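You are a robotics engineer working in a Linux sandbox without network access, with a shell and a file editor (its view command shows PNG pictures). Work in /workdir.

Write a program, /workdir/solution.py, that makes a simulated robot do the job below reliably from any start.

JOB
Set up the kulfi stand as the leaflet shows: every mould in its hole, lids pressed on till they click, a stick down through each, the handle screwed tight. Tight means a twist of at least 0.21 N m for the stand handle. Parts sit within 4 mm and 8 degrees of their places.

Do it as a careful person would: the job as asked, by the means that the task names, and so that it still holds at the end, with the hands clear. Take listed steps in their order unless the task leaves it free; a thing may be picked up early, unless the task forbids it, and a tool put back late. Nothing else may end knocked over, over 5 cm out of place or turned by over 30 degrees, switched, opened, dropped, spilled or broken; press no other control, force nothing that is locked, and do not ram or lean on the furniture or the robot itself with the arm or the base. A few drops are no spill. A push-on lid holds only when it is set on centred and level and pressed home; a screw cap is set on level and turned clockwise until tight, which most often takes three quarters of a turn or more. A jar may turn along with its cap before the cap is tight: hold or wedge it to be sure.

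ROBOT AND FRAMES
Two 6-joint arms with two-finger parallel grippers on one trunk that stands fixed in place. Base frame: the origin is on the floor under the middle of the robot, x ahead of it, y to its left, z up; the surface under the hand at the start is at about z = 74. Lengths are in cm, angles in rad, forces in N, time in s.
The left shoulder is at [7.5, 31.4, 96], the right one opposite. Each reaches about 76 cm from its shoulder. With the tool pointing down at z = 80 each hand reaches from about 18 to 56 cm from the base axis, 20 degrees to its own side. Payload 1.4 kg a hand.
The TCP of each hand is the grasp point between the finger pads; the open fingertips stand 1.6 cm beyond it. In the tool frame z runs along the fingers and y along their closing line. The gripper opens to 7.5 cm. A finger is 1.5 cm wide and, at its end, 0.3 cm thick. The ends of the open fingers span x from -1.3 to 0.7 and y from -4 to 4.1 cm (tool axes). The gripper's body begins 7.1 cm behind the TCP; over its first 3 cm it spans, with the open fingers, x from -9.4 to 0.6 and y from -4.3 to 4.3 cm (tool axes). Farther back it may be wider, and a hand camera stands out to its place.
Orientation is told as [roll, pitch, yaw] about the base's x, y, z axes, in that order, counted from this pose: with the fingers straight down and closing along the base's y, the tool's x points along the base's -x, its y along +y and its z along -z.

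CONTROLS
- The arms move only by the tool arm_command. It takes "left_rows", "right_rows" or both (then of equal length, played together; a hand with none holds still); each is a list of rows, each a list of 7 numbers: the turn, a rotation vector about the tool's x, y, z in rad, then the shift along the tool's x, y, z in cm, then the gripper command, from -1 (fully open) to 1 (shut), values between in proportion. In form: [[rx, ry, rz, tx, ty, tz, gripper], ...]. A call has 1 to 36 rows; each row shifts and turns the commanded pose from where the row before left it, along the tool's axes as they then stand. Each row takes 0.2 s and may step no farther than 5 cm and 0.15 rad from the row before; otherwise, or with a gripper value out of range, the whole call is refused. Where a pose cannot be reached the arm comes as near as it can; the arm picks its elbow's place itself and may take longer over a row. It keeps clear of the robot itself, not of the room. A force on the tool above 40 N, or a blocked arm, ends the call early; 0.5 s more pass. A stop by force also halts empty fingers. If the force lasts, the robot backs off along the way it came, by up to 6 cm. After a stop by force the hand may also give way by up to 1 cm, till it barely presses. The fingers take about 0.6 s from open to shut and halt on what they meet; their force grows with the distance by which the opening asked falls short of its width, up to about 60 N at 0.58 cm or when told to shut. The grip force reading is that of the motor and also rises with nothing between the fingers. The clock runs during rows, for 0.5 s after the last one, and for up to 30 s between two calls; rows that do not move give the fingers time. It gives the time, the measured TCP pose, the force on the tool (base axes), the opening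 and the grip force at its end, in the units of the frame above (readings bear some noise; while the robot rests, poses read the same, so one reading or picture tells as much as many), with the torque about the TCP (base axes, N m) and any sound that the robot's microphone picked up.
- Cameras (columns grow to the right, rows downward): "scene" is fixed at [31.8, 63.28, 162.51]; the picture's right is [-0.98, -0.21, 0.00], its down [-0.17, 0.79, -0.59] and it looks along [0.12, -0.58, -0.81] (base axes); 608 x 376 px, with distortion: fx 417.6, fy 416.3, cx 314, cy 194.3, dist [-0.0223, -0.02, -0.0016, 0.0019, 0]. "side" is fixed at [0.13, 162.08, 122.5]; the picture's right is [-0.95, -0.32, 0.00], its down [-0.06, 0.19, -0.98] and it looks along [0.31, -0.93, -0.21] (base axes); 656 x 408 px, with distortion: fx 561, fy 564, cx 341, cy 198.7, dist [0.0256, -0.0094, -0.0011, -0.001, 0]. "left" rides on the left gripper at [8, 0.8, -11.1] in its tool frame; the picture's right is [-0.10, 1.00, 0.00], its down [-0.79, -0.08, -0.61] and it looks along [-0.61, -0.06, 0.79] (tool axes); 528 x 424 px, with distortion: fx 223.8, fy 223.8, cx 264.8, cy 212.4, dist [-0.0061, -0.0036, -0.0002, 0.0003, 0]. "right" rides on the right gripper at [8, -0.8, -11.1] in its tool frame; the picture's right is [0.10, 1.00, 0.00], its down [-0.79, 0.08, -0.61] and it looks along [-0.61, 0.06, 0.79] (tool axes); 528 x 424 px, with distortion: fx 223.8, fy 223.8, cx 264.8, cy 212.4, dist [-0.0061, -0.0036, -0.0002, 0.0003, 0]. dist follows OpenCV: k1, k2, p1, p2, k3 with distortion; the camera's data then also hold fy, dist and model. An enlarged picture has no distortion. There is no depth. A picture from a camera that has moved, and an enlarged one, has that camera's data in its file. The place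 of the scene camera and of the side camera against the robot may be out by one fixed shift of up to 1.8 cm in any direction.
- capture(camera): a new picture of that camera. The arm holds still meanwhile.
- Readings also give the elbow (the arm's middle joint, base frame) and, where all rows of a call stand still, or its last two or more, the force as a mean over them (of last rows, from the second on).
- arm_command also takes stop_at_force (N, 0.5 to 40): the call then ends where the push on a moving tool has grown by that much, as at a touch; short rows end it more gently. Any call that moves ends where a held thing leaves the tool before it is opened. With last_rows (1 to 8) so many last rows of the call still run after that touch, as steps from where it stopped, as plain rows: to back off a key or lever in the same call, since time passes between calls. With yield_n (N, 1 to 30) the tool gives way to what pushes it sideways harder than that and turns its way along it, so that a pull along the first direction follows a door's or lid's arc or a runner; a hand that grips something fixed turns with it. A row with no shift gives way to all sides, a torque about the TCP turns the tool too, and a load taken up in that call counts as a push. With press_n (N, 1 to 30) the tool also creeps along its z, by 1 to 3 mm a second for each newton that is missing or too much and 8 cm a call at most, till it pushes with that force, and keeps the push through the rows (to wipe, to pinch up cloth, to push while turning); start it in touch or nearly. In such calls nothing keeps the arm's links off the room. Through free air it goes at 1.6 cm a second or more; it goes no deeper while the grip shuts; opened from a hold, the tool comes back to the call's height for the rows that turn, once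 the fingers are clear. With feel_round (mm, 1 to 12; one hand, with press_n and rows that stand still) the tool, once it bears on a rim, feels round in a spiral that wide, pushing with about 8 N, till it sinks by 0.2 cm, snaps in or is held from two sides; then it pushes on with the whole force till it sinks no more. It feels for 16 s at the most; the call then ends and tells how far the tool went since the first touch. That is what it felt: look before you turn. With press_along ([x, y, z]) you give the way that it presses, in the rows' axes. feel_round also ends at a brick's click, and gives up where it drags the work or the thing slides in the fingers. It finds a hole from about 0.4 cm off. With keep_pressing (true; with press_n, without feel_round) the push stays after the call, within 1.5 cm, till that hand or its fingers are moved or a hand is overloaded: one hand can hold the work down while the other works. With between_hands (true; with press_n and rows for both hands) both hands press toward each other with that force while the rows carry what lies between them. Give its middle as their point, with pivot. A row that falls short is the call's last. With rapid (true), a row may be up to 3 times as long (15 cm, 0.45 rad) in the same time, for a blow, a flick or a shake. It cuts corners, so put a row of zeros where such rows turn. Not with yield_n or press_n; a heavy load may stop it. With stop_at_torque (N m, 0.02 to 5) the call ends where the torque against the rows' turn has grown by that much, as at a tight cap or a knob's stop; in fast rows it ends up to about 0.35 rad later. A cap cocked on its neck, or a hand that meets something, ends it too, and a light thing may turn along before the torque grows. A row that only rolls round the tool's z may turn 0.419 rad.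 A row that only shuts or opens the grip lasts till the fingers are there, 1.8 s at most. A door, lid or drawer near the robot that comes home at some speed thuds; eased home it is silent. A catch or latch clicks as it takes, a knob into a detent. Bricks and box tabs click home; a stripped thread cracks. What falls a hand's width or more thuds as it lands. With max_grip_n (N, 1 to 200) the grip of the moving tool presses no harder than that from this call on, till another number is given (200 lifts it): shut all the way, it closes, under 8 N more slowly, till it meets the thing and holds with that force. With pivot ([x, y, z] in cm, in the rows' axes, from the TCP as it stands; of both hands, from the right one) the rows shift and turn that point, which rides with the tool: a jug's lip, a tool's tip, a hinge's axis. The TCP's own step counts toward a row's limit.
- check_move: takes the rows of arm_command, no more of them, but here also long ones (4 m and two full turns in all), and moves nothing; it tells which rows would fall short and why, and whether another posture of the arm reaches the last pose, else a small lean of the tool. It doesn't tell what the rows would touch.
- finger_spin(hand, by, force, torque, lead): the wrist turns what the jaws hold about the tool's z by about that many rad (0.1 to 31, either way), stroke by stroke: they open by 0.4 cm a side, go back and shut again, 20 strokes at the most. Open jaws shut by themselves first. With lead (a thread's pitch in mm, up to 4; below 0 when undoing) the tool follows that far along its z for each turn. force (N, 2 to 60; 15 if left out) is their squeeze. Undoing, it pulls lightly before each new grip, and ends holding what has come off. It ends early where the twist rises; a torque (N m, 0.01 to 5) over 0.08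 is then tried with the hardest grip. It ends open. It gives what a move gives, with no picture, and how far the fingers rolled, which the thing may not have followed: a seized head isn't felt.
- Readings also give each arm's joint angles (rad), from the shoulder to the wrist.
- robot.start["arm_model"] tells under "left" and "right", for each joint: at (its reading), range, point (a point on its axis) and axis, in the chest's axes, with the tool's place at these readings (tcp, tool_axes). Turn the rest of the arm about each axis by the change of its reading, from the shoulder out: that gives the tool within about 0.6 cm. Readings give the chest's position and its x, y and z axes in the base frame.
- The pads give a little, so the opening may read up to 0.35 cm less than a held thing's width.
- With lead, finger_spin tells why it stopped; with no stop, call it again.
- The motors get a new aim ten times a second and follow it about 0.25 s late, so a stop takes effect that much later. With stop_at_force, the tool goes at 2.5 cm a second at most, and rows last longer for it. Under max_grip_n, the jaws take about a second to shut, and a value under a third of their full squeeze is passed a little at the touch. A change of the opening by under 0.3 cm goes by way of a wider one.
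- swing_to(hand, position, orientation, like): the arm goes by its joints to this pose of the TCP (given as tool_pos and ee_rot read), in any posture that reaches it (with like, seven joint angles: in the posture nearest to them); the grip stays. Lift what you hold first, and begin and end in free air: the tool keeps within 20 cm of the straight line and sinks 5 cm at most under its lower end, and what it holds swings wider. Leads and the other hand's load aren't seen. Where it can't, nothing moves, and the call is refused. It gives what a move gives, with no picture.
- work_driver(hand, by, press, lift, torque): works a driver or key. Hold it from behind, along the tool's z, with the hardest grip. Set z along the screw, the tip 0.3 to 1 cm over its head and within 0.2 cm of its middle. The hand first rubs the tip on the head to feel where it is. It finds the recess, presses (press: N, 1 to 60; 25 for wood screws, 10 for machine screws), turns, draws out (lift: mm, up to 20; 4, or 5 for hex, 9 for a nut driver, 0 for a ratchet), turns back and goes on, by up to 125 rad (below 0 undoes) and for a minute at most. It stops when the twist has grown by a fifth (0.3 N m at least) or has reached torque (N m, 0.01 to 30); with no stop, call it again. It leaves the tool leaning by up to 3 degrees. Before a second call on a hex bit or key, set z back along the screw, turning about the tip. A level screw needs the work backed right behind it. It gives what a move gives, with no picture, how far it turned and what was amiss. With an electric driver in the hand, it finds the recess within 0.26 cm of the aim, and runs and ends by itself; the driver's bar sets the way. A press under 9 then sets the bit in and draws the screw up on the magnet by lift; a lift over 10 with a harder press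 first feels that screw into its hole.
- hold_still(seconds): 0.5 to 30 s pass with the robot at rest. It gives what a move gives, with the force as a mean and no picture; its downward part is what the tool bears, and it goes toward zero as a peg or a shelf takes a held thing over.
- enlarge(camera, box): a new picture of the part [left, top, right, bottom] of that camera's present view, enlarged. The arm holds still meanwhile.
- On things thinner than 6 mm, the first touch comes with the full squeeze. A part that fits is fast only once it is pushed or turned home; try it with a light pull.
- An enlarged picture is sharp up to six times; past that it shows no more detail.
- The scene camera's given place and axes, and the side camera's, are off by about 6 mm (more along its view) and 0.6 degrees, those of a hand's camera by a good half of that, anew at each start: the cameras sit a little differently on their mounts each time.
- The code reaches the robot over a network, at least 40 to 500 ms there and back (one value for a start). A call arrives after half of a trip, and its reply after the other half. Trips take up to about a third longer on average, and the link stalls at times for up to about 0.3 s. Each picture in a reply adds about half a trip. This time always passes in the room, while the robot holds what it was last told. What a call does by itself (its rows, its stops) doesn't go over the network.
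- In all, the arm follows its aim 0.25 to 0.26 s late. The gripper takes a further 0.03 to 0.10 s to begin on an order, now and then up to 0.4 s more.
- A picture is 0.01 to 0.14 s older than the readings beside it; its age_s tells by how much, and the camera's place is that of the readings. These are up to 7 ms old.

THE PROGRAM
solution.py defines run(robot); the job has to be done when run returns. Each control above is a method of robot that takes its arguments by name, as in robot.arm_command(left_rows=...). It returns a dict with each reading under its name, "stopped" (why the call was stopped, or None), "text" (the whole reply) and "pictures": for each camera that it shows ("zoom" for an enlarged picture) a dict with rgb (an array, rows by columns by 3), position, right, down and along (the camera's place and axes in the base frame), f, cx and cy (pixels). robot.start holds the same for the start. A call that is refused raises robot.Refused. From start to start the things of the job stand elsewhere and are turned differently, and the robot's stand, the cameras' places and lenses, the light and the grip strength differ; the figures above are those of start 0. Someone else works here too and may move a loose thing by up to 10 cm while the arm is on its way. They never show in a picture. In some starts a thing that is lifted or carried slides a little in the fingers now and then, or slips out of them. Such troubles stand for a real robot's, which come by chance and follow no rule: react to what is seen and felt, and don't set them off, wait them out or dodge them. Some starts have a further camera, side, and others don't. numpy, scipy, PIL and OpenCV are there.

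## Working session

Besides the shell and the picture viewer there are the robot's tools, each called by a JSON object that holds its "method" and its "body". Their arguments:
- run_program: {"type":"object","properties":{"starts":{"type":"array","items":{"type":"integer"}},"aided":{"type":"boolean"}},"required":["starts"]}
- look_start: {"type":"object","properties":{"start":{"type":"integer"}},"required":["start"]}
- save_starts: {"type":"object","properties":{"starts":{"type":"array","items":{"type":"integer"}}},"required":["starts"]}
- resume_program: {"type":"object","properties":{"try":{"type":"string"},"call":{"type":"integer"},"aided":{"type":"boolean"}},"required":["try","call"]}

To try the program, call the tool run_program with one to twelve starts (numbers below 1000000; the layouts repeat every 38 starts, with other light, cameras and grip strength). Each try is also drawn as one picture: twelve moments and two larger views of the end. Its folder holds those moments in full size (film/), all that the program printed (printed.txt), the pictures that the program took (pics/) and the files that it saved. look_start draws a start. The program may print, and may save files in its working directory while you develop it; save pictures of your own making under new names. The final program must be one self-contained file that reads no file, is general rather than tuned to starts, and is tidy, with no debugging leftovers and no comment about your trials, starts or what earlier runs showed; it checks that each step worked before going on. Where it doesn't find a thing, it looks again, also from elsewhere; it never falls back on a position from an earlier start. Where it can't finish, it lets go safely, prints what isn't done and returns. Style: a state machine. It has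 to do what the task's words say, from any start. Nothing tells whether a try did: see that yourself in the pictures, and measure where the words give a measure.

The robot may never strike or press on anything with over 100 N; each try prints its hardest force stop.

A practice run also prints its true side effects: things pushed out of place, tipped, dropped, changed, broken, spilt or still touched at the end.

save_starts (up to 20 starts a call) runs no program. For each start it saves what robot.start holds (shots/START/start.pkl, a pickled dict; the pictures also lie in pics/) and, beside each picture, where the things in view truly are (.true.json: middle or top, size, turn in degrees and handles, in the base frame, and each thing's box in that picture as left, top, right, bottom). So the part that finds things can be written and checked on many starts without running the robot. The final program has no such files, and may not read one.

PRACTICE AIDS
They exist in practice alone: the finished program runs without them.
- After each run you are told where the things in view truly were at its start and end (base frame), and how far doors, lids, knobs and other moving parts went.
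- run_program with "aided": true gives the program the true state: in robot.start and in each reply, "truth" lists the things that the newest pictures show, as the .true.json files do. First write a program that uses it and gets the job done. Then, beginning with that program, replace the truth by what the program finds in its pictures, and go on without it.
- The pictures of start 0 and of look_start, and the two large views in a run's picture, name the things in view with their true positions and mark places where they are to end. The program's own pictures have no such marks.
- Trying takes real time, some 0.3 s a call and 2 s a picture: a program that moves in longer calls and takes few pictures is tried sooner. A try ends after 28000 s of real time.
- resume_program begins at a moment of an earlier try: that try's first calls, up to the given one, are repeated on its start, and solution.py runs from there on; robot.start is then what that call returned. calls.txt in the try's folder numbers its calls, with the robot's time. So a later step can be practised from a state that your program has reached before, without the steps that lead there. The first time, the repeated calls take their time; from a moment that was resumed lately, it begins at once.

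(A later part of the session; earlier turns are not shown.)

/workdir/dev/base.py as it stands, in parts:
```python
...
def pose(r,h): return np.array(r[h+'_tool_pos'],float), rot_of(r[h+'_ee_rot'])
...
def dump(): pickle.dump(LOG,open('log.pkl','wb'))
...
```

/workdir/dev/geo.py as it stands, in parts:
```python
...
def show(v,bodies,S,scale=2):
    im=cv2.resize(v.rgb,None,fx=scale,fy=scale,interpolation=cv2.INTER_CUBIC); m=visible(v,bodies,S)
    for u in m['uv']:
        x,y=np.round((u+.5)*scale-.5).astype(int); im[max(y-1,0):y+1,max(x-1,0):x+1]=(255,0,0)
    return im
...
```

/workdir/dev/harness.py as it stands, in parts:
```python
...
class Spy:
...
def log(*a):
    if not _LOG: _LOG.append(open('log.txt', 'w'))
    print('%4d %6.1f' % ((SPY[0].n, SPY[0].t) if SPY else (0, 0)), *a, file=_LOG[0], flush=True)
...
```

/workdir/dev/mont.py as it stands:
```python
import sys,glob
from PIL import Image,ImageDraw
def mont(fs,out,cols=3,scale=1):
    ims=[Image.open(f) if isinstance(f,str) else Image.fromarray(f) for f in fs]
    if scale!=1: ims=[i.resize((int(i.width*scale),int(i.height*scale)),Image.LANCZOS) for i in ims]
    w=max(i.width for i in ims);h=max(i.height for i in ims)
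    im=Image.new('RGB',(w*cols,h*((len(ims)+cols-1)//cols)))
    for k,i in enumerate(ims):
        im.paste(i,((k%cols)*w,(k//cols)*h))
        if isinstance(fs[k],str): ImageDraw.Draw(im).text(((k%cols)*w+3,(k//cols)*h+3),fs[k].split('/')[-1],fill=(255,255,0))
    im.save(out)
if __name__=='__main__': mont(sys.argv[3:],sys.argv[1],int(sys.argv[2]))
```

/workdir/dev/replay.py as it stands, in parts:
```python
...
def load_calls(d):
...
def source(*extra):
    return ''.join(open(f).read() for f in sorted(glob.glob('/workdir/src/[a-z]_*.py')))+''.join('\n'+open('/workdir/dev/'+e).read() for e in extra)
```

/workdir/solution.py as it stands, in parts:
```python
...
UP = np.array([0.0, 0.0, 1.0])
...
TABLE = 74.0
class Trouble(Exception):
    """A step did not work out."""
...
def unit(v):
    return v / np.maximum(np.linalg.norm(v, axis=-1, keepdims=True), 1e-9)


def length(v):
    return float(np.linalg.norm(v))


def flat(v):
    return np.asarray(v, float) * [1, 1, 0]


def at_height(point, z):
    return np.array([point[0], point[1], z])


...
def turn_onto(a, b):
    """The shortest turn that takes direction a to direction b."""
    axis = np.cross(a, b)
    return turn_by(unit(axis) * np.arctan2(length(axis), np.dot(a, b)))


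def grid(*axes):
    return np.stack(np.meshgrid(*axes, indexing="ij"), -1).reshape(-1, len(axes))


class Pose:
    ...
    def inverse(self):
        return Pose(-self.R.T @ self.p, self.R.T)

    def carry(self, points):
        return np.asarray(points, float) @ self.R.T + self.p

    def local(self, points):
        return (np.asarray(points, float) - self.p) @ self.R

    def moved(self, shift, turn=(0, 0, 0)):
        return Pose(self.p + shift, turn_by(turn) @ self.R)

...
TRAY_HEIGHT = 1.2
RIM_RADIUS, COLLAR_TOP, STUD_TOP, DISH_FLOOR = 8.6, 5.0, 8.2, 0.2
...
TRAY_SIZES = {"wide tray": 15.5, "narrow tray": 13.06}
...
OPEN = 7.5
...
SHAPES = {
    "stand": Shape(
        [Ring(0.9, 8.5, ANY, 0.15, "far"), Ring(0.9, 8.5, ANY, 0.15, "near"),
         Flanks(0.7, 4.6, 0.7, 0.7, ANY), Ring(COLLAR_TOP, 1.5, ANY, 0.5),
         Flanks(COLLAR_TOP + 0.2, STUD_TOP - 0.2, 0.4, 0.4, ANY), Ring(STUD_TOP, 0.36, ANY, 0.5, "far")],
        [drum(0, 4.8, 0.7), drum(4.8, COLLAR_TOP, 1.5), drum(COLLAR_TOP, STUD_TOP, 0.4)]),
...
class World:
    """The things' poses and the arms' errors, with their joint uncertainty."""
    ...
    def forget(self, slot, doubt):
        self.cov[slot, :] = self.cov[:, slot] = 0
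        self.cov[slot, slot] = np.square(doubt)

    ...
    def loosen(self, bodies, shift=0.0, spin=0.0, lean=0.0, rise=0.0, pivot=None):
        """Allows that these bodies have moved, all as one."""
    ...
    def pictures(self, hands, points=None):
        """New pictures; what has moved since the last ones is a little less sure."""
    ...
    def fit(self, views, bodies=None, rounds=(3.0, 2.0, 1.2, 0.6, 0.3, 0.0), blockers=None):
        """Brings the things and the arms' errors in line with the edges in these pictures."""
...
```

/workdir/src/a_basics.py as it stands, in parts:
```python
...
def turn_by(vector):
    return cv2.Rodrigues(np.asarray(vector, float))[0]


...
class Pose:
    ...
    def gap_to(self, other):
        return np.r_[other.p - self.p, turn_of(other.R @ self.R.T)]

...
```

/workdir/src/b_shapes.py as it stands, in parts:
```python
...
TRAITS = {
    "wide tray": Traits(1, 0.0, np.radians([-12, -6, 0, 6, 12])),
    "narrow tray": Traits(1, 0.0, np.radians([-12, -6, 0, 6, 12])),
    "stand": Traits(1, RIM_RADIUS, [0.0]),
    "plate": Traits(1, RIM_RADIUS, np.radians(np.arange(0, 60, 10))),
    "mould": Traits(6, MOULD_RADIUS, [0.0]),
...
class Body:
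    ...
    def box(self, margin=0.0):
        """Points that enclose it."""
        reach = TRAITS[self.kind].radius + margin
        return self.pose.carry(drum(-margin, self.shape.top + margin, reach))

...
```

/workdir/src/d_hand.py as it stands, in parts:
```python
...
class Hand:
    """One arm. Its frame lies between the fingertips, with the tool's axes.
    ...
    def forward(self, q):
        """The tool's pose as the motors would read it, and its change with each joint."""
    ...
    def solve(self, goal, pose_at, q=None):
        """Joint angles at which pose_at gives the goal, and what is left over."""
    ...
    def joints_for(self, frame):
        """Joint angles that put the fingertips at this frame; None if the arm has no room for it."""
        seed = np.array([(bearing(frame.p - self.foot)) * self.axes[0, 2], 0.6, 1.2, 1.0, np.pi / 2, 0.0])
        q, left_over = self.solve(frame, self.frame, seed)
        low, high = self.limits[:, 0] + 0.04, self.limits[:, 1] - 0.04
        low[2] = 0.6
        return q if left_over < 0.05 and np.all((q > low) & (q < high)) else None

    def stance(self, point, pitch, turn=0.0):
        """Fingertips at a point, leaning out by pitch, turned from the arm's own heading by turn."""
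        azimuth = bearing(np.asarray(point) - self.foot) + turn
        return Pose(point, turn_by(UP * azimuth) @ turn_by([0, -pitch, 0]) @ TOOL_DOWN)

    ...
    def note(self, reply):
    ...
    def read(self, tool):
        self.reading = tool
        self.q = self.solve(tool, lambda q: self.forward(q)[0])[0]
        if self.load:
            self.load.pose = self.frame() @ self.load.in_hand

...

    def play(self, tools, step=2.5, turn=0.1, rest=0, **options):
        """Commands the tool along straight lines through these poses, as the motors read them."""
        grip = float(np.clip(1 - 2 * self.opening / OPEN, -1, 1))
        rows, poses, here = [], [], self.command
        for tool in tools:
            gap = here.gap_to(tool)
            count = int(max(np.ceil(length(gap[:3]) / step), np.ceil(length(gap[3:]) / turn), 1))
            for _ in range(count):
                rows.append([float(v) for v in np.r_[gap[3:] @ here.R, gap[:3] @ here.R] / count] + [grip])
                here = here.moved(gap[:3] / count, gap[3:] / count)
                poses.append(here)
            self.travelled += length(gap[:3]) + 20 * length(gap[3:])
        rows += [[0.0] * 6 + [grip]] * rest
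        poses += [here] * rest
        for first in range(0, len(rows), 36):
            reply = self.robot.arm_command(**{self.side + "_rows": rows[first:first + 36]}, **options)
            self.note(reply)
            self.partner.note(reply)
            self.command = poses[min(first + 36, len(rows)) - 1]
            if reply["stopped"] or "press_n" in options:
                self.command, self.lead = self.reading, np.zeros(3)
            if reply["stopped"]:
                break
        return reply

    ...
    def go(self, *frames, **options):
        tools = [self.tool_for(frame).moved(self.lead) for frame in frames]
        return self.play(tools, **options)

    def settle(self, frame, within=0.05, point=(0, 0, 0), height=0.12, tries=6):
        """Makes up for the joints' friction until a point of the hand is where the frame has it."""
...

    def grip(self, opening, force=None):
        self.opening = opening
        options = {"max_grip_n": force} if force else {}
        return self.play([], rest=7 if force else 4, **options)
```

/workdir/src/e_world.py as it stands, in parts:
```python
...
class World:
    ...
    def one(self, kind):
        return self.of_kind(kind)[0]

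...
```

```bash
cd /workdir; cat > src/g_moves.py <<'E'
# ---------------------------------------------------------------- handling

Grasp = namedtuple("Grasp", "height width opening force pitch")
GRASPS = {
    "stand": Grasp(5.9, 0.8, 3.0, 40, 20),
    "plate": Grasp(0.62, 2.4, 4.6, 40, 14),
    "mould": Grasp(7.5, 4.4, 6.2, 20, 14),
    "lid": Grasp(0.45, 5.0, 6.4, 30, 14),
    "stick": Grasp(11.4, 0.55, 2.2, 20, 20),
    "handle": Grasp(8.1, 2.8, 5.0, 40, 0),
}


def finger_points(opening):
    """Points on the outside of both fingers, in the hand's frame."""
    depth, across, side = grid([0, 0.5, 1, 1.5, 2.2, 3, 4.5, 6, 8], np.linspace(0, 1, 5), [-1, 1]).T
    x = (0.6 + 0.09 * depth) * (1 - across) - (0.5 + depth) * across
    return np.c_[x, side * (opening / 2 + np.interp(depth, [0, 3, 8.2], [0.25, 0.68, 2.7])), -depth]


def clearance(world, points, ignore):
    gaps = [(body.pose.local(points) @ faces[:, :3].T + faces[:, 3]).max(1).min()
            for body in world.bodies if body not in ignore for faces in body.shape.faces]
    return min(gaps)


def roomy_stance(world, hand, point, pitch, opening, ignore, lift):
    """The stance at a point that leaves the fingers most room, within reach also when lifted."""
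    options = []
    for turn in np.radians(np.arange(-50, 51, 10)):
        frame = hand.stance(point, pitch, turn)
        room = clearance(world, frame.carry(finger_points(opening)), ignore)
        options.append((min(room, 0.8) - 0.4 * abs(turn), frame))
    for _, frame in sorted(options, key=lambda option: -option[0]):
        if hand.reaches(frame, frame.moved(UP * lift)):
            return frame
    raise Trouble(f"the {hand.side} hand cannot reach {point.round(1)}")


def least_pitch(hand, degrees, *points):
    """How far the fingers must lean out to reach all these points."""
    for pitch in np.radians(np.arange(degrees, 46, 3)):
        if hand.reaches(*(hand.stance(point + unit(flat(point - hand.foot)), pitch) for point in points)):
            return pitch
    raise Trouble(f"the {hand.side} hand cannot reach so far")


def skyline(world, hand, a, b):
    """How high the fingertips must be to pass from a to b with their load."""
    way = a + np.linspace(0, 1, 30)[:, None] * (b - a)
    reach = TRAITS[hand.load.kind].radius + 2.5 if hand.load else 0.0
    hang = -hand.load.in_hand.inverse().p[2] * -1 if hand.load else 0.0
    level = TABLE + TRAY_HEIGHT
    for body in world.bodies:
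        corners = np.concatenate([body.pose.carry(solid) for solid in body.shape.solids] or [np.zeros((0, 3))])
        if len(corners) and body is not hand.load:
            away = np.linalg.norm(way[:, None, :2] - corners[:, :2], axis=2).min(0)
            level = max(level, corners[away < reach, 2].max(initial=0) + hang, corners[away < 9.0, 2].max(initial=0))
    return level + 1.5


def travel(world, hand, frame):
    here = hand.frame()
    level = max(skyline(world, hand, here.p, frame.p), min(here.p[2], frame.p[2]))
    corners = [Pose(at_height(end.p, level), end.R) for end in (here, frame) if end.p[2] < level]
    hand.go(*corners, frame, pause=1)


def frame_for(hand, R, place):
    """The hand's frame, near orientation R, that has its load upright at this place."""
    R = turn_onto(R @ hand.load.in_hand.axis, UP) @ R
    return Pose(place - R @ hand.load.in_hand.p, R)


def take_hold(world, hand, body):
    """Shuts the fingers on the body and notes how it sits in them."""
    grasp = GRASPS[body.kind]
    hand.grip(0.0, grasp.force)
    log('   grip', body.kind, hand.width, hand.reply[hand.side + '_grip_force'])
    if abs(hand.width - grasp.width + 0.1) > 0.42:
        hand.grip(grasp.opening)
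        raise Trouble(f"the fingers did not close on the {body.kind} as they should")
    in_hand = hand.frame().inverse() @ body.pose
    body.in_hand = in_hand.moved([0, -in_hand.carry(UP * grasp.height)[1], 0])
    body.holder, hand.load = hand, body
    hand.read(hand.reading)
    world.forget(body.slot, [0.02] * 3 + [0.002, 0.002, 0.05])
    world.loosen([body], shift=0.12, rise=0.1, lean=0.025, pivot=hand.frame().p)


def let_go(world, hand, opening):
    body = hand.load
    body.holder = body.in_hand = hand.load = None
    hand.grip(opening)
    world.loosen([body], shift=0.15, rise=0.15, lean=0.02)
    return body


E
cat > src/h_job.py <<'E'
# ---------------------------------------------------------------- the job

class Job:
    """The state machine: each state does one step, checks it and names the next."""

    def __init__(self, robot):
        self.left, self.right = Hand(robot, "left"), Hand(robot, "right")
        self.left.partner, self.right.partner = self.right, self.left
        self.world = World([self.right, self.left])
        self.home = None

    def look(self, hands, points):
        views = self.world.pictures(hands, points)
        self.world.fit(views)
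        log('   look', [h.side for h in hands], ' '.join('%s:%.2f' % (b.kind[:3], b.support) for b in self.world.bodies if b.shown > 8))
        return views

    def watch(self, hand):
        """Puts the idle hand where its camera sees the stand from the side."""
        stand = self.world.one("stand")
        point = at_height(stand.p - 21 * unit(flat(stand.p - hand.foot)), 96.0)
        hand.opening = OPEN
        travel(self.world, hand, hand.stance(point, np.radians(40)))

    def pick(self, hand, body, pitch, lift):
        world, grasp = self.world, GRASPS[body.kind]
        hover = body.shape.top - grasp.height + 2.0
        frame = roomy_stance(world, hand, body.point(grasp.height), pitch, grasp.opening, [body], max(hover, lift))
        hand.opening = grasp.opening
        travel(world, hand, frame.moved(UP * hover))
        hand.wait()
        world.loosen([body], shift=0.15)
        self.look([hand], body.box(1.5))
        if body.support < SEEN:
            raise Trouble(f"the {body.kind} is not where it was")
        frame = Pose(body.point(grasp.height), frame.R)
        hand.go(frame.moved(UP * hover), frame.moved(UP * 0.3), step=1.0, pause=1)
        hand.settle(frame.moved(UP * 0.3), 0.1, height=0.3)
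        hand.go(frame)
        hand.settle(frame, 0.1)
        log('   at grasp', body.kind, hand.frame().p - frame.p, 'lead', hand.lead)
        take_hold(world, hand, body)
        hand.go(hand.frame().moved(UP * lift), step=1.0)

    def align(self, hand, watchers, R, place, points, within=0.06):
        """Steers the load, upright, to place() by what the cameras show."""
        for _ in range(4):
            self.look(watchers, points())
            frame = frame_for(hand, R, place())
            miss = hand.load.p - place()
            log('   align', hand.load.kind, miss, 'tilt %.1f' % np.degrees(hand.load.pose.tilt), 'in hand', hand.load.in_hand.inverse().p)
            if length(miss[:2]) < within and abs(miss[2]) < 0.25 and hand.load.pose.tilt < 0.03:
                break
            hand.go(frame, step=1.0)
            hand.settle(frame, 0.7 * within, hand.load.in_hand.p, height=0.2)
        return frame

    # -- states

    def survey(self):
        for hand in (self.right, self.left):
            survey(self.world, hand, True)
        self.home = self.world.one("stand").pose
        return "fetch_stand"

    def work_place(self):
        """Between the trays and near their front edge, where both hands reach all holes."""
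        corners = []
        for kind, side in (("wide tray", 1), ("narrow tray", -1)):
            corners.append(self.world.one(kind).pose.carry(TRAY_SIZES[kind] * np.array([-1, side, 0])))
        return np.array([np.clip(min(c[0] for c in corners) + 7.0, 36.0, 40.0), np.mean(corners, 0)[1] - 0.8, TABLE])

    def fetch_stand(self):
        world, hand, stand, place = self.world, self.left, self.world.one("stand"), self.work_place()
        log('work place', place)
        self.pick(hand, stand, least_pitch(hand, 14, stand.point(STUD_TOP + 2)), 1.2)
        R = hand.frame().R
        self.look([hand], stand.box(1.0))
        hand.go(frame_for(hand, R, place + UP * 1.0), step=1.2)
        frame = self.align(hand, [hand], R, lambda: place + UP * 0.8, lambda: stand.box(1.0), 0.4)
        hand.go(frame.moved(-UP * 0.95), step=0.3, rest=2)
        log('down', stand.p, hand.force)
        let_go(world, hand, 3.0)
        hand.go(hand.frame().moved(UP * 4.5), step=1.0)
        self.look([hand], stand.box(1.0))
        log('stand', stand.p, np.degrees(stand.pose.tilt))
        self.watch(hand)
        return "seat_plate"

    def seat_plate(self):
        world, hand, stand, plate = self.world, self.right, self.world.one("stand"), self.world.one("plate")
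        pitch = least_pitch(hand, 14, plate.point(11.0), stand.point(11.0))
        self.pick(hand, plate, pitch, 3.0)
        R = hand.stance(stand.p, pitch).R
        travel(world, hand, frame_for(hand, R, stand.point(STUD_TOP + 1.5)))
        hand.wait()
        points = lambda: np.r_[stand.box(0.5), plate.box(0.5)]
        self.align(hand, [hand, self.left], R, lambda: stand.point(STUD_TOP + 1.0), points, 0.2)
        frame = self.align(hand, [hand, self.left], R, lambda: stand.point(STUD_TOP + 0.3), points)
        for k in range(8):
            hand.go(frame.moved(-UP * 0.45 * (k + 1)), step=0.15, rest=1)
            log('down', plate.p - stand.point(COLLAR_TOP), hand.force, hand.lead)
        self.look([hand, self.left], points())
        log('plate', plate.p - stand.point(COLLAR_TOP))
        return "done"


def run(robot):
    job, state = Job(robot), "survey"
    while state != "done":
        state = getattr(job, state)()
E
python - <<'E'
p='/workdir/src/d_hand.py'; s=open(p).read()
s=s.replace("def play(self, tools, step=2.5, turn=0.1, rest=0, **options):","def play(self, tools, step=2.5, turn=0.1, pause=0, rest=0, **options):")
s=s.replace('''                poses.append(here)
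''','''                poses.append(here)
            rows += [[0.0] * 6 + [grip]] * pause
            poses += [here] * pause
''')
s=s.replace('''    def stance(self''','''    def reaches(self, *frames):
        return all(self.joints_for(frame) is not None for frame in frames)

    def stance(self''')
s=s.replace('''    def grip(self''','''    def wait(self):
        return self.play([], rest=1)

    def grip(self''')
open(p,'w').write(s)
p='/workdir/src/g_moves.py'; s=open(p).read()
s=s.replace("-hand.load.in_hand.inverse().p[2] * -1","hand.load.in_hand.inverse().p[2]")
open(p,'w').write(s)
E
cat >> dev/harness.py <<'E'

class _P(_pk.Pickler):
    def persistent_id(s, o):
        if isinstance(o, Spy): return ('robot',)
        if isinstance(o, Shape): return ('shape', [k for k, v in SHAPES.items() if v is o][0])
        if isinstance(o, type) and o.__name__ in ('Job', 'Hand', 'World', 'Body', 'Pose', 'View'): return ('class', o.__name__)
        if isinstance(o, dict) and 'pictures' in o: return ('dict', {k: v for k, v in o.items() if k != 'pictures'})
        if isinstance(o, np.ndarray) and o.ndim == 3 and o.size > 1e5: return ('none',)
    def reducer_override(s, o):
        if type(o).__name__ in ('Job', 'Hand', 'World', 'Body', 'Pose', 'View'): return (type(o), (), dict(o.__dict__)) if False else (object.__new__, (type(o),), dict(o.__dict__))
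        return NotImplemented
class _U(_pk.Unpickler):
    def persistent_load(s, t):
        return {'robot': lambda: SPY[0], 'shape': lambda: SHAPES[t[1]], 'class': lambda: globals()[t[1]], 'dict': lambda: t[1], 'none': lambda: None}[t[0]]()
def checkpoint(job, state):
    _os.makedirs('ck', exist_ok=True)
    with open('ck/%04d_%s.pkl' % (SPY[0].n, state), 'wb') as f: _P(f).dump((job, state, SPY[0].n))
    log('== STATE', state)
E
cat > dev/drive.py <<'E'
def run(robot):
    import traceback, io, base64
    robot = Spy(robot); SPY.append(robot)
    if RESUME:
        job, state, robot.n = _U(io.BytesIO(base64.b64decode(RESUME))).load()
    else:
        job, state = Job(robot), 'survey'
    try:
        while state != 'done' and state != STOP:
            checkpoint(job, state)
            state = job.step(state) if hasattr(job, 'step') else getattr(job, state)()
        checkpoint(job, state)
    except Exception:
        log(traceback.format_exc()); print(traceback.format_exc()[-600:])
E
cat > dev/build.py <<'E'
import sys,glob,base64,re
# usage: build.py [resume=ckfile] [stop=state] [final] extra.py ...
A=sys.argv[1:]; opt=dict(a.split('=') for a in A if '=' in a); extra=[a for a in A if a.endswith('.py')]
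src=''.join(open(f).read() for f in sorted(glob.glob('/workdir/src/[a-z]_*.py')))
if 'final' in A:
    src=''.join(l for l in src.splitlines(True) if not re.match(r'\s*log\(',l) and '# DEV' not in l)
else:
    ck=base64.b64encode(open(opt['resume'],'rb').read()).decode() if 'resume' in opt else None
    src+='\n'+open('/workdir/dev/harness.py').read()+'\nRESUME=%r\nSTOP=%r\n'%(ck,opt.get('stop'))+open('/workdir/dev/drive.py').read()
    for f in extra: src+='\n'+open('/workdir/dev/'+f).read()
open('/workdir/solution.py','w').write(src.rstrip()+'\n')
compile(src,'s','exec'); print(len(src.split('\n')),'lines')
E
python dev/build.py
```

```text
1211 lines
```

{"method": "run_program", "body": {"starts": [12], "aided": true}}

```text
start 12: the program ran to its end; ended at 104 s after 81 calls; force stops 0; side effects: kulfi holder is still touched; picture: runs/011_start12/film.png
truly, at the start (base frame, cm): kulfi stand middle [52.2, 4.2, 78.1], turned -90.0 degrees; holder plate middle [52.5, -28.9, 76.0], turned -75.0 degrees; kulfi mould middle [36.5, 40.2, 79.6], turned -90.0 degrees; kulfi mould middle [36.5, 32.0, 79.6], turned -90.0 degrees; kulfi mould middle [36.5, 23.8, 79.6], turned -90.0 degrees; kulfi mould middle [45.0, 40.2, 79.6], turned -90.0 degrees; kulfi mould middle [45.0, 32.0, 79.6], turned -90.0 degrees; kulfi mould middle [45.0, 23.8, 79.6], turned -90.0 degrees; bamboo stick middle [54.3, 42.2, 81.7], turned -90.0 degrees; bamboo stick middle [54.7, 38.0, 81.7], turned -90.0 degrees; bamboo stick middle [54.5, 34.0, 81.7], turned -90.0 degrees; bamboo stick middle [54.5, 30.0, 81.7], turned -90.0 degrees; bamboo stick middle [54.3, 26.0, 81.7], turned -90.0 degrees; bamboo stick middle [54.3, 22.2, 81.7], turned -90.0 degrees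; mould lid middle [34.6, -11.6, 76.2], turned -89.0 degrees; mould lid middle [34.7, -19.4, 76.2], turned -89.0 degrees
truly, at the end (base frame, cm): kulfi stand middle [37.7, 4.5, 78.1], turned -90.0 degrees; holder plate middle [37.7, 4.5, 80.0], turned -25.0 degrees; kulfi mould middle [36.5, 40.2, 79.6], turned -90.0 degrees; kulfi mould middle [36.5, 32.0, 79.6], turned -90.0 degrees; kulfi mould middle [36.5, 23.8, 79.6], turned -90.0 degrees; kulfi mould middle [45.0, 40.2, 79.6], turned -90.0 degrees; kulfi mould middle [45.0, 32.0, 79.6], turned -90.0 degrees; kulfi mould middle [45.0, 23.8, 79.6], turned -90.0 degrees; bamboo stick middle [54.3, 42.2, 81.7], turned -90.0 degrees; bamboo stick middle [54.7, 38.0, 81.7], turned -90.0 degrees; bamboo stick middle [54.5, 34.0, 81.7], turned -90.0 degrees; bamboo stick middle [54.5, 30.0, 81.7], turned -90.0 degrees; bamboo stick middle [54.3, 26.0, 81.7], turned -90.0 degrees; bamboo stick middle [54.3, 22.2, 81.7], turned -90.0 degrees; mould lid middle [34.6, -11.6, 76.2], turned -89.0 degrees; mould lid middle [34.7, -19.4, 76.2], turned -89.0 degrees
```

```bash
cd /workdir/runs/011_start12; grep -v "try " log.txt | cut -c1-200 | tail -n +10; ls ov ck; python ../../dev/mont.py ../../pics/a.png 1 $(ls ov/*.jpg | tail -3)
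```

```text
  11   19.3    recognise lid 0.77 [ 42.34 -11.81  75.2 ] [ 41.74 -11.21  75.2 ]
  11   19.3    recognise lid 0.14 [ 35.38 -11.18  75.2 ] [ 33.88 -11.48  75.2 ]
  11   19.3 left 0 lid:0.91 lid:0.75 lid:0.70 pla:0.64 wid:0.94 sta:0.66 han:0.56 nar:0.73 mou:0.64 mou:0.61 mou:0.72 mou:0.63 mou:0.58 mou:0.53 sti:0.64 sti:0.60
  13   22.4 left 1 lid:0.83 lid:0.81 pla:0.90 wid:0.96 sta:0.76 han:0.68 nar:0.91 mou:0.63 mou:0.69 mou:0.76 mou:0.70 mou:0.77 mou:0.78 sti:0.73 sti:0.64 sti:0.72 sti:0.70 sti:0.62 sti:0.54
  15   25.4 left 2 lid:0.71 lid:0.67 pla:0.59 wid:0.94 sta:0.43 han:0.56 nar:0.92 mou:0.72 mou:0.66 mou:0.69 mou:0.64 mou:0.73 mou:0.72 sti:0.73 sti:0.66 sti:0.71 sti:0.60 sti:0.48 sti:0.57
  17   28.6 left 3 lid:0.58 lid:0.73 lid:0.53 lid:0.81 lid:0.78 lid:0.81 pla:0.66 wid:0.92 sta:0.76 han:0.63 nar:0.93 mou:0.76 mou:0.65 mou:0.69 sti:0.56 sti:0.71 sti:0.70 sti:0.60
  18   31.0 == STATE fetch_stand
  18   31.0 work place [36.83  5.17 74.  ]
  21   36.3    look ['left'] lid:0.85 lid:0.84 pla:0.91 wid:0.94 sta:0.78 han:0.58
  24   40.3    at grasp stand [0.04 0.06 0.  ] lead [-0.1  -0.13 -0.49]
  25   43.1    grip stand 0.74 48.8
  27   43.9    look ['left'] lid:0.82 lid:0.82 pla:0.85 wid:0.93 sta:0.77 han:0.63
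  29   47.3    look ['left'] lid:0.81 lid:0.64 lid:0.80 lid:0.71 pla:0.90 wid:0.92 sta:0.85 nar:0.87
  29   47.3    align stand [-0.22  0.08 -0.91] tilt 0.8 in hand [-0.07  0.04  5.69]
  33   50.3    look ['left'] lid:0.67 lid:0.71 lid:0.80 lid:0.71 pla:0.91 wid:0.91 sta:0.86 nar:0.86
  33   50.3    align stand [-0.25  0.11  0.07] tilt 2.2 in hand [-0.07  0.04  5.69]
  36   52.3    look ['left'] lid:0.75 lid:0.74 lid:0.83 lid:0.74 pla:0.91 wid:0.92 sta:0.86 nar:0.88
  36   52.3    align stand [-0.09 -0.01  0.06] tilt 2.3 in hand [-0.07  0.04  5.7 ]
  38   53.3    look ['left'] lid:0.75 lid:0.74 lid:0.82 lid:0.73 pla:0.91 wid:0.92 sta:0.86 nar:0.87
  38   53.3    align stand [-0.08 -0.01  0.05] tilt 2.3 in hand [-0.07  0.04  5.7 ]
  40   56.1 down [36.97  5.04 74.1 ] [ 0.3 -0.1 -3.3]
  43   59.3    look ['left'] lid:0.84 lid:0.81 lid:0.81 lid:0.73 pla:0.85 wid:0.89 sta:0.81 han:0.71 nar:0.86
  43   59.3 stand [36.96  5.05 74.04] 2.033713482733745
  44   62.5 == STATE seat_plate
  47   66.5    look ['right'] pla:0.98 wid:0.93 han:0.55
  52   72.2    at grasp plate [ 0.05 -0.01  0.01] lead [ 0.03  0.01 -0.16]
  53   75.0    grip plate 2.26 35.0
  58   82.4    look ['right', 'left'] lid:0.85 lid:0.85 pla:0.87 wid:0.86 sta:0.66 nar:0.87 mou:0.61 mou:0.69
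  58   82.4    align plate [-0.15 -0.34 -0.2 ] tilt 0.5 in hand [ 0.01 -0.03  0.56]
  62   84.6    look ['right', 'left'] lid:0.86 lid:0.88 pla:0.88 wid:0.84 sta:0.63 nar:0.85 mou:0.61 mou:0.62
  62   84.6    align plate [-0.02 -0.11 -0.03] tilt 0.9 in hand [ 0.01 -0.04  0.56]
  64   84.6    look ['right', 'left'] lid:0.85 lid:0.87 pla:0.88 wid:0.86 sta:0.64 nar:0.87 mou:0.61 mou:0.65
  64   84.6    align plate [ 0.01 -0.13  0.66] tilt 0.9 in hand [ 0.01 -0.04  0.56]
  71   90.1    look ['right', 'left'] lid:0.87 lid:0.89 pla:0.86 wid:0.85 sta:0.66 nar:0.88 mou:0.59 mou:0.66
  71   90.1    align plate [ 0.03 -0.03  0.09] tilt 0.9 in hand [ 0.01 -0.04  0.56]
  72   92.0 down [ 0.16 -0.02  3.35] [-5.1 -5.9 -1.8] [0.24 0.43 0.73]
  73   93.5 down [ 0.13 -0.07  3.03] [-0.5 -0.2 -1. ] [0.24 0.43 0.73]
  74   95.1 down [ 0.09 -0.04  2.56] [ 0.  -0.3 -0.5] [0.24 0.43 0.73]
  75   96.7 down [ 0.09 -0.04  1.92] [ 0.1 -0.1 -1.4] [0.24 0.43 0.73]
  76   98.3 down [ 0.09 -0.07  1.58] [-0.4 -1.5 -0.5] [0.24 0.43 0.73]
  77   99.9 down [ 0.1  -0.05  1.04] [-0.5  0.3  0.2] [0.24 0.43 0.73]
  78  101.7 down [ 0.11 -0.08  0.57] [-0.9 -0.1 -0.6] [0.24 0.43 0.73]
  79  103.3 down [ 0.1  -0.05  0.32] [2.2 1.9 1. ] [0.24 0.43 0.73]
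  81  103.3    look ['right', 'left'] lid:0.87 lid:0.80 lid:0.68 pla:0.85 sta:0.81 nar:0.88 mou:0.64
  81  103.3 plate [ 0.06 -0.07  0.34]
  81  103.3 == STATE done
ck:
0000_survey.pkl
0018_fetch_stand.pkl
0044_seat_plate.pkl
0081_done.pkl

ov:
0002.jpg
0004.jpg
0006.jpg
0008.jpg
0011.jpg
0013.jpg
0015.jpg
0017.jpg
0021.jpg
0027.jpg
0029.jpg
0033.jpg
0036.jpg
0038.jpg
0043.jpg
0047.jpg
0058.jpg
0062.jpg
0064.jpg
0071.jpg
0081.jpg
```

View /workdir/pics/a.png

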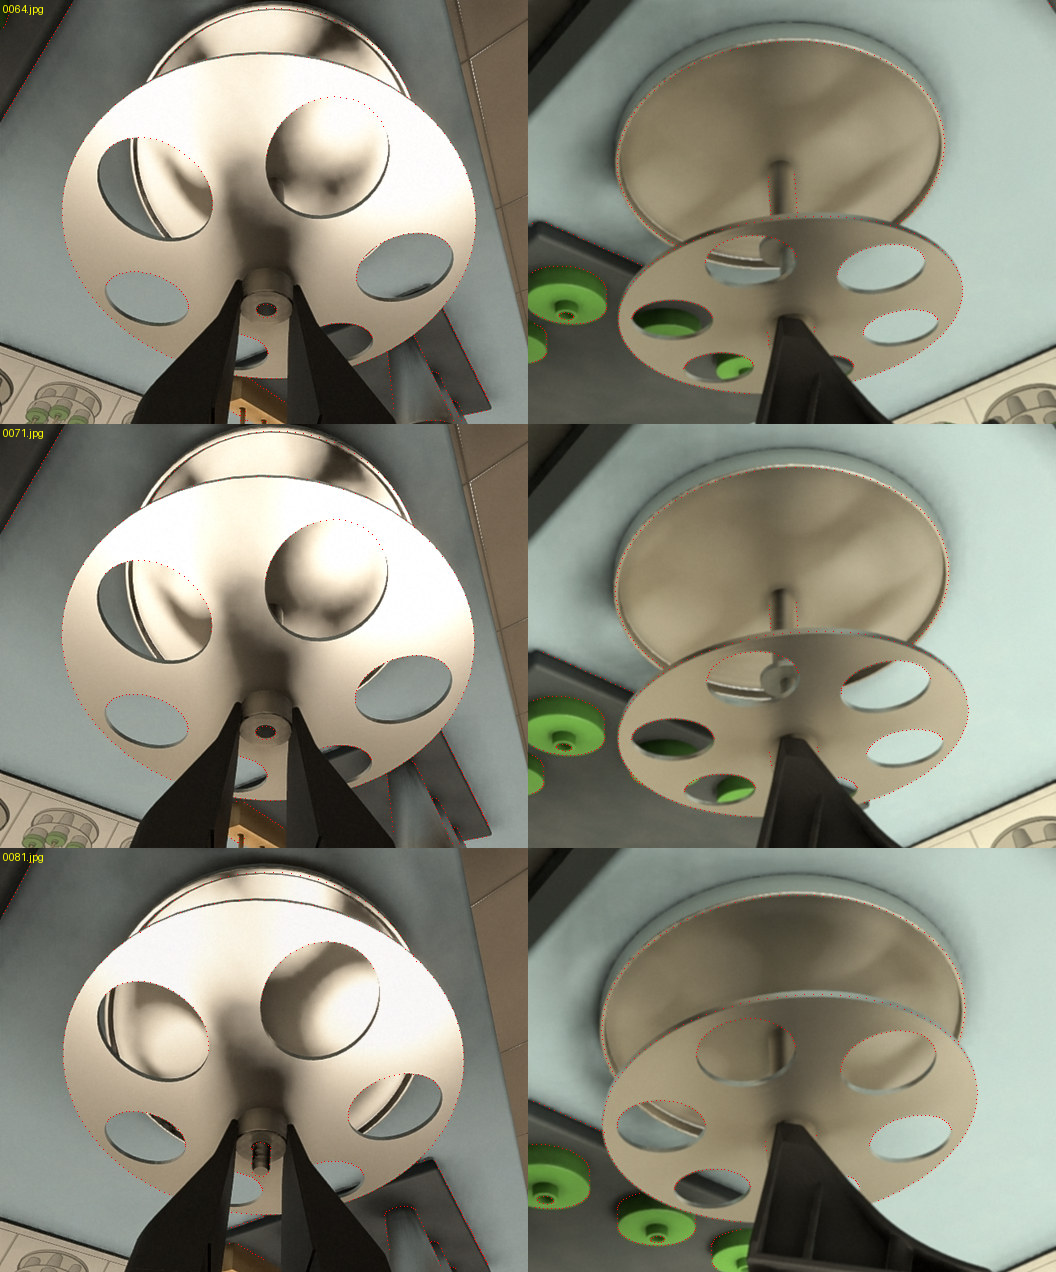

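```bash
cd /workdir/dev; export OMP_NUM_THREADS=1; cat > fric.py <<'E'
import sys; sys.path.insert(0,'/workdir/dev')
from replay import *
exec(source('harness.py'))
def series(d):
    C=load_calls(d)
    class F: start=C[0][2]
    H={s:Hand(F,s) for s in('left','right')}; out={s:[] for s in H}
    for n,(name,k,r) in enumerate(C[1:],1):
        if name!='arm_command': continue
        for s,h in H.items():
            rows=k.get(s+'_rows')
            if not rows: h.note(r); continue
            q0=h.q.copy(); qc0=h.solve(h.command,lambda q:h.forward(q)[0])[0]; Q=[qc0]
            for w in rows:
                h.command=h.command@Pose(w[3:6],turn_by(w[:3])); Q.append(h.solve(h.command,lambda q:h.forward(q)[0],Q[-1])[0])
            h.note(r)
            if r['stopped'] or 'press_n' in k: h.command=h.reading; continue
            out[s].append((n,q0,np.array(Q),h.q.copy(),h.reading.gap_to(h.command)[:3],h.force,np.array(r[s+'_joint angles'])[h.JOINTS]))
    return out
if __name__=='__main__':
    o=series(sys.argv[1]); np.set_printoptions(precision=1,suppress=True,linewidth=200,formatter={'float':'{:6.1f}'.format})
    for s in o:
        print(s)
        for n,q0,Q,q,gap,F,qr in o[s]: print('%3d'%n,'cmd-read mrad',(Q[-1]-q)*1e3,'moved',np.clip((q-q0)*1e3,-99,99),'mm',gap*10)
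E
python fric.py ../runs/011_start12
```

```text
left
 10 cmd-read mrad [  -2.4    1.2   -1.1    0.1    2.8   -5.0] moved [  99.0  -99.0   99.0  -99.0  -14.4   99.0] mm [   0.2    1.2    0.1]
 12 cmd-read mrad [  -0.6    5.0   -5.1   -1.9    3.8    4.8] moved [  99.0   99.0  -99.0  -99.0   99.0   99.0] mm [   2.0   -0.0    0.3]
 14 cmd-read mrad [   4.4    4.8   -5.9    0.8    0.6   -1.2] moved [ -99.0  -99.0   99.0  -99.0  -99.0  -99.0] mm [   1.6   -0.7    0.5]
 16 cmd-read mrad [   0.4    8.9  -11.2    7.0    4.5   -3.7] moved [  99.0   99.0  -99.0  -44.1   99.0   99.0] mm [   1.5    0.2    0.0]
 18 cmd-read mrad [  -2.5    0.0   -0.9    5.2   -1.0   -3.7] moved [ -99.0  -99.0   99.0   99.0   86.4   99.0] mm [  -1.1    0.5   -0.0]
 19 cmd-read mrad [   3.7    0.6    1.4    0.6   -0.4   -3.7] moved [  99.0   99.0  -99.0  -99.0   -8.7   -2.2] mm [  -1.4   -1.3   -0.7]
 20 cmd-read mrad [   3.8    0.9    1.5    0.1   -0.4   -3.5] moved [  -0.2   -0.3   -0.1    0.5   -0.1   -0.2] mm [  -1.4   -1.4   -0.9]
 22 cmd-read mrad [   1.8   11.7   -3.3   -2.3   -4.7   -4.3] moved [  -0.3   14.8   99.0  -99.0    0.6   -2.3] mm [  -0.9   -1.3   -4.9]
 23 cmd-read mrad [   3.2   10.4   -1.7   -4.7   -5.2   -3.0] moved [   1.7    4.8   11.5  -14.3    1.4    1.7] mm [  -1.1   -2.2   -4.6]
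 24 cmd-read mrad [   2.8    8.9    2.5   -7.4   -4.6   -1.5] moved [   0.5    4.8    1.8   -6.5   -0.5   -1.5] mm [  -1.3   -1.8   -4.9]
 25 cmd-read mrad [   0.7    4.4   -0.8   -1.7   -5.2   -0.7] moved [   2.1    4.4    3.5   -5.8    0.6   -0.9] mm [  -0.6   -1.1   -1.9]
 26 cmd-read mrad [   2.1   -9.3   -5.5   10.7   -0.1    1.9] moved [   0.8    1.0   -7.3   10.4    1.0    0.8] mm [  -0.3   -1.2    5.9]
 28 cmd-read mrad [  -0.3  -19.8    4.2    3.9   -4.4   -2.7] moved [  99.0  -99.0   99.0  -99.0   50.0   99.0] mm [  -0.0   -0.6    6.3]
 30 cmd-read mrad [  -0.2  -16.1    5.8   -4.7   -4.4   -3.1] moved [   0.3    2.3   -1.2    0.8   -0.4    0.4] mm [   0.7   -1.2    4.8]
 31 cmd-read mrad [  -1.2  -25.5  -10.0   -0.2   -4.5   -4.6] moved [  -0.8   -1.9  -11.1   33.6   -0.5   -0.2] mm [   5.6   -4.6   12.2]
 32 cmd-read mrad [  -3.6  -11.9  -16.1   -8.2   -7.2   -6.9] moved [   1.2    1.6  -41.5   40.3    2.3    1.2] mm [   7.6   -5.4    9.0]
 34 cmd-read mrad [  -1.6  -16.7  -14.5  -10.0   -4.6   -4.2] moved [  -2.5    4.3   -1.8    1.4   -1.7   -2.1] mm [   7.7   -6.1   10.4]
 35 cmd-read mrad [  -1.0  -12.1  -19.2   -7.7   -4.0   -3.4] moved [  -1.1    5.6  -11.4    3.6   -0.8   -1.2] mm [   8.0   -6.6    9.8]
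 37 cmd-read mrad [  -1.1  -11.9  -19.5   -7.3   -4.9   -4.4] moved [  -1.1    1.0   -0.7   -0.0    1.2    0.8] mm [   8.0   -6.6    9.8]
 39 cmd-read mrad [  -2.5  -11.2  -20.2   -7.5   -5.0   -4.6] moved [   0.2   -0.4    0.3    0.2    0.0    0.2] mm [   8.5   -6.3    9.7]
 40 cmd-read mrad [  -1.3  -12.0  -10.2  -12.3   -3.1   -1.2] moved [  -0.9   17.9    5.4  -27.7   -1.8   -3.1] mm [   6.6   -5.2    7.6]
 41 cmd-read mrad [  -1.7  -12.8  -10.5   -3.0   -3.7   -3.0] moved [   0.5    0.8    0.3   -9.3    0.7    1.8] mm [   5.1   -3.8    7.7]
 42 cmd-read mrad [   0.2    0.5  -13.1    7.8    1.3   -0.2] moved [  -1.0  -42.8  -99.0   99.0   -1.5   -0.5] mm [   1.9   -1.3    3.1]
 44 cmd-read mrad [   3.6    8.6    1.9   -3.5   -2.3    0.3] moved [ -37.3  -99.0   99.0   99.0  -71.0  -99.0] mm [  -0.2   -1.2   -1.8]
right
  1 cmd-read mrad [  -3.4    3.6    0.9   -8.3    1.5   -8.0] moved [  99.0  -99.0   99.0  -99.0  -11.4   99.0] mm [   2.2   -0.8   -0.6]
  3 cmd-read mrad [  -3.4    1.7   -2.5    3.9   -0.7   -0.8] moved [  99.0   99.0  -99.0  -99.0   99.0   99.0] mm [   0.3   -1.2   -0.1]
  5 cmd-read mrad [  -1.1    5.5   -3.7    0.1   -3.8   -3.6] moved [ -99.0  -99.0   99.0  -99.0  -99.0  -99.0] mm [   1.0    0.1   -0.2]
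  7 cmd-read mrad [  -1.1    9.3  -11.3    4.7   -1.3   -1.5] moved [  99.0   99.0  -99.0   99.0   99.0   99.0] mm [   1.7    0.7   -0.4]
  9 cmd-read mrad [  -6.5   -8.9    7.4    0.4   -1.6   -0.8] moved [ -99.0  -99.0   99.0   99.0   67.8   99.0] mm [  -1.5   -2.0   -0.3]
 45 cmd-read mrad [  -0.1   11.8  -13.8   15.8    3.9    3.3] moved [ -99.0   99.0  -99.0  -99.0   -4.3  -14.6] mm [  -0.9   -0.6   -2.1]
 46 cmd-read mrad [  -0.1   11.8  -13.5   15.4    3.9    3.3] moved [   0.0   -0.2   -0.1    0.3    0.0    0.0] mm [  -0.9   -0.6   -2.2]
 48 cmd-read mrad [  -0.5   10.7   -7.4    5.2    4.1    2.1] moved [  -2.4   39.3   36.1  -71.4    0.1   -0.5] mm [  -0.5   -0.8   -3.0]
 49 cmd-read mrad [   0.2    7.5   -2.3    2.2    3.7    0.9] moved [  -2.6    6.6    1.7   -7.2   -0.1   -0.6] mm [  -1.1   -0.5   -2.8]
 50 cmd-read mrad [  -1.8    9.4   -8.8    2.9    3.5    1.0] moved [   1.9    3.9    9.4   -9.3    0.2   -0.2] mm [   0.8   -1.3   -2.0]
 51 cmd-read mrad [   1.0    9.0   -9.9    6.4    2.1    2.6] moved [  -4.0    3.3   -8.6    3.2    1.0   -2.8] mm [   0.4    0.2   -1.7]
 52 cmd-read mrad [   2.1    6.3   -4.4    2.6    4.6    4.6] moved [   2.4    0.5   -3.0    3.5   -1.5    1.3] mm [  -0.2    0.4   -1.7]
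 53 cmd-read mrad [   2.1    5.0   -4.5    5.0    1.4   -5.8] moved [  -0.1    1.2    0.1   -2.4    3.2   10.4] mm [  -0.5    0.5   -1.2]
 54 cmd-read mrad [   1.7  -18.6   -5.4   -4.2    1.9    1.0] moved [  -1.0  -30.6  -30.4   89.1   -1.7   -0.4] mm [   5.9    0.6    9.7]
 55 cmd-read mrad [  -0.3   -3.7   -8.3   -3.6   -2.1   -4.8] moved [  99.0  -48.9  -99.0   99.0   -3.2    4.6] mm [   2.5    2.8    4.0]
 56 cmd-read mrad [  -0.2   -3.3   -8.9   -3.4   -2.1   -4.7] moved [  -0.1   -0.3    0.5   -0.2   -0.0   -0.1] mm [   2.5    2.9    4.0]
 59 cmd-read mrad [   2.2   -5.1  -11.1   -2.1   -1.0   -4.6] moved [  -1.9   10.9   -0.7   -0.0   -3.8   -1.0] mm [   2.2    4.0    5.3]
 60 cmd-read mrad [   1.1    2.3  -25.7    8.2   -1.3   -2.8] moved [   3.6    5.9  -35.6   26.6    1.0    0.7] mm [   3.1    4.4    5.8]
 65 cmd-read mrad [   1.9   -1.7  -12.8    1.6   -1.8   -2.3] moved [   1.4    8.2    8.4  -19.6    0.3    1.4] mm [   1.6    3.5    4.2]
 66 cmd-read mrad [   1.6   -5.5   -6.0   -1.5   -1.9   -2.6] moved [   0.6    1.0    2.0   -3.0    0.2    0.6] mm [   1.1    2.7    4.2]
 67 cmd-read mrad [   1.5  -11.2   -2.1   -5.6   -2.1   -2.6] moved [  -0.2    2.0    2.8    1.1    0.2   -0.2] mm [   1.4    3.0    5.8]
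 68 cmd-read mrad [   1.4   -8.9  -12.8    1.7   -2.2   -2.7] moved [   0.1   -1.3    2.5   -0.3    0.1    0.1] mm [   2.2    3.9    7.5]
 69 cmd-read mrad [   1.8   -5.4  -15.2    3.6   -2.0   -2.4] moved [  -0.4    0.0  -10.4    7.3   -0.2   -0.3] mm [   2.0    3.9    6.5]
 72 cmd-read mrad [   2.4   -7.0   -3.8   -6.8   -1.8   -3.9] moved [  -0.1    5.3    0.1   -5.4    0.5    1.8] mm [   1.4    3.5    4.4]
 73 cmd-read mrad [   2.7   -3.4   -4.7   -9.4   -1.7   -3.6] moved [  -0.2    0.9   11.5  -12.4   -0.1   -0.2] mm [   1.7    4.0    3.1]
 74 cmd-read mrad [   2.4   -9.4    5.0  -18.2   -0.0   -3.8] moved [   0.4   10.7    0.4   -6.0   -1.7    0.3] mm [   1.9    3.6    3.4]
 75 cmd-read mrad [   2.3  -11.5    0.9  -12.0   -0.1   -3.9] moved [   0.2    7.1   13.9  -20.9    0.0    0.2] mm [   2.0    3.7    5.3]
 76 cmd-read mrad [   2.8   -7.5   -1.8  -11.3    0.4   -2.5] moved [  -0.5    1.2   12.1  -15.3   -0.5   -1.4] mm [   2.0    4.0    4.2]
 77 cmd-read mrad [   2.8  -11.6    2.0  -13.0    0.1   -3.5] moved [   0.2    9.6    5.1  -12.7    0.4    1.1] mm [   1.8    3.8    5.1]
 78 cmd-read mrad [   3.3  -11.2    0.5  -11.9    0.2   -3.0] moved [  -0.4    5.3   10.1  -15.4   -0.1   -0.4] mm [   1.8    4.1    5.3]
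 79 cmd-read mrad [   2.6  -11.5    9.6  -22.7   -0.1   -3.7] moved [   0.8    6.2   -0.9   -3.3    0.3    0.7] mm [   1.9    3.7    3.3]
```

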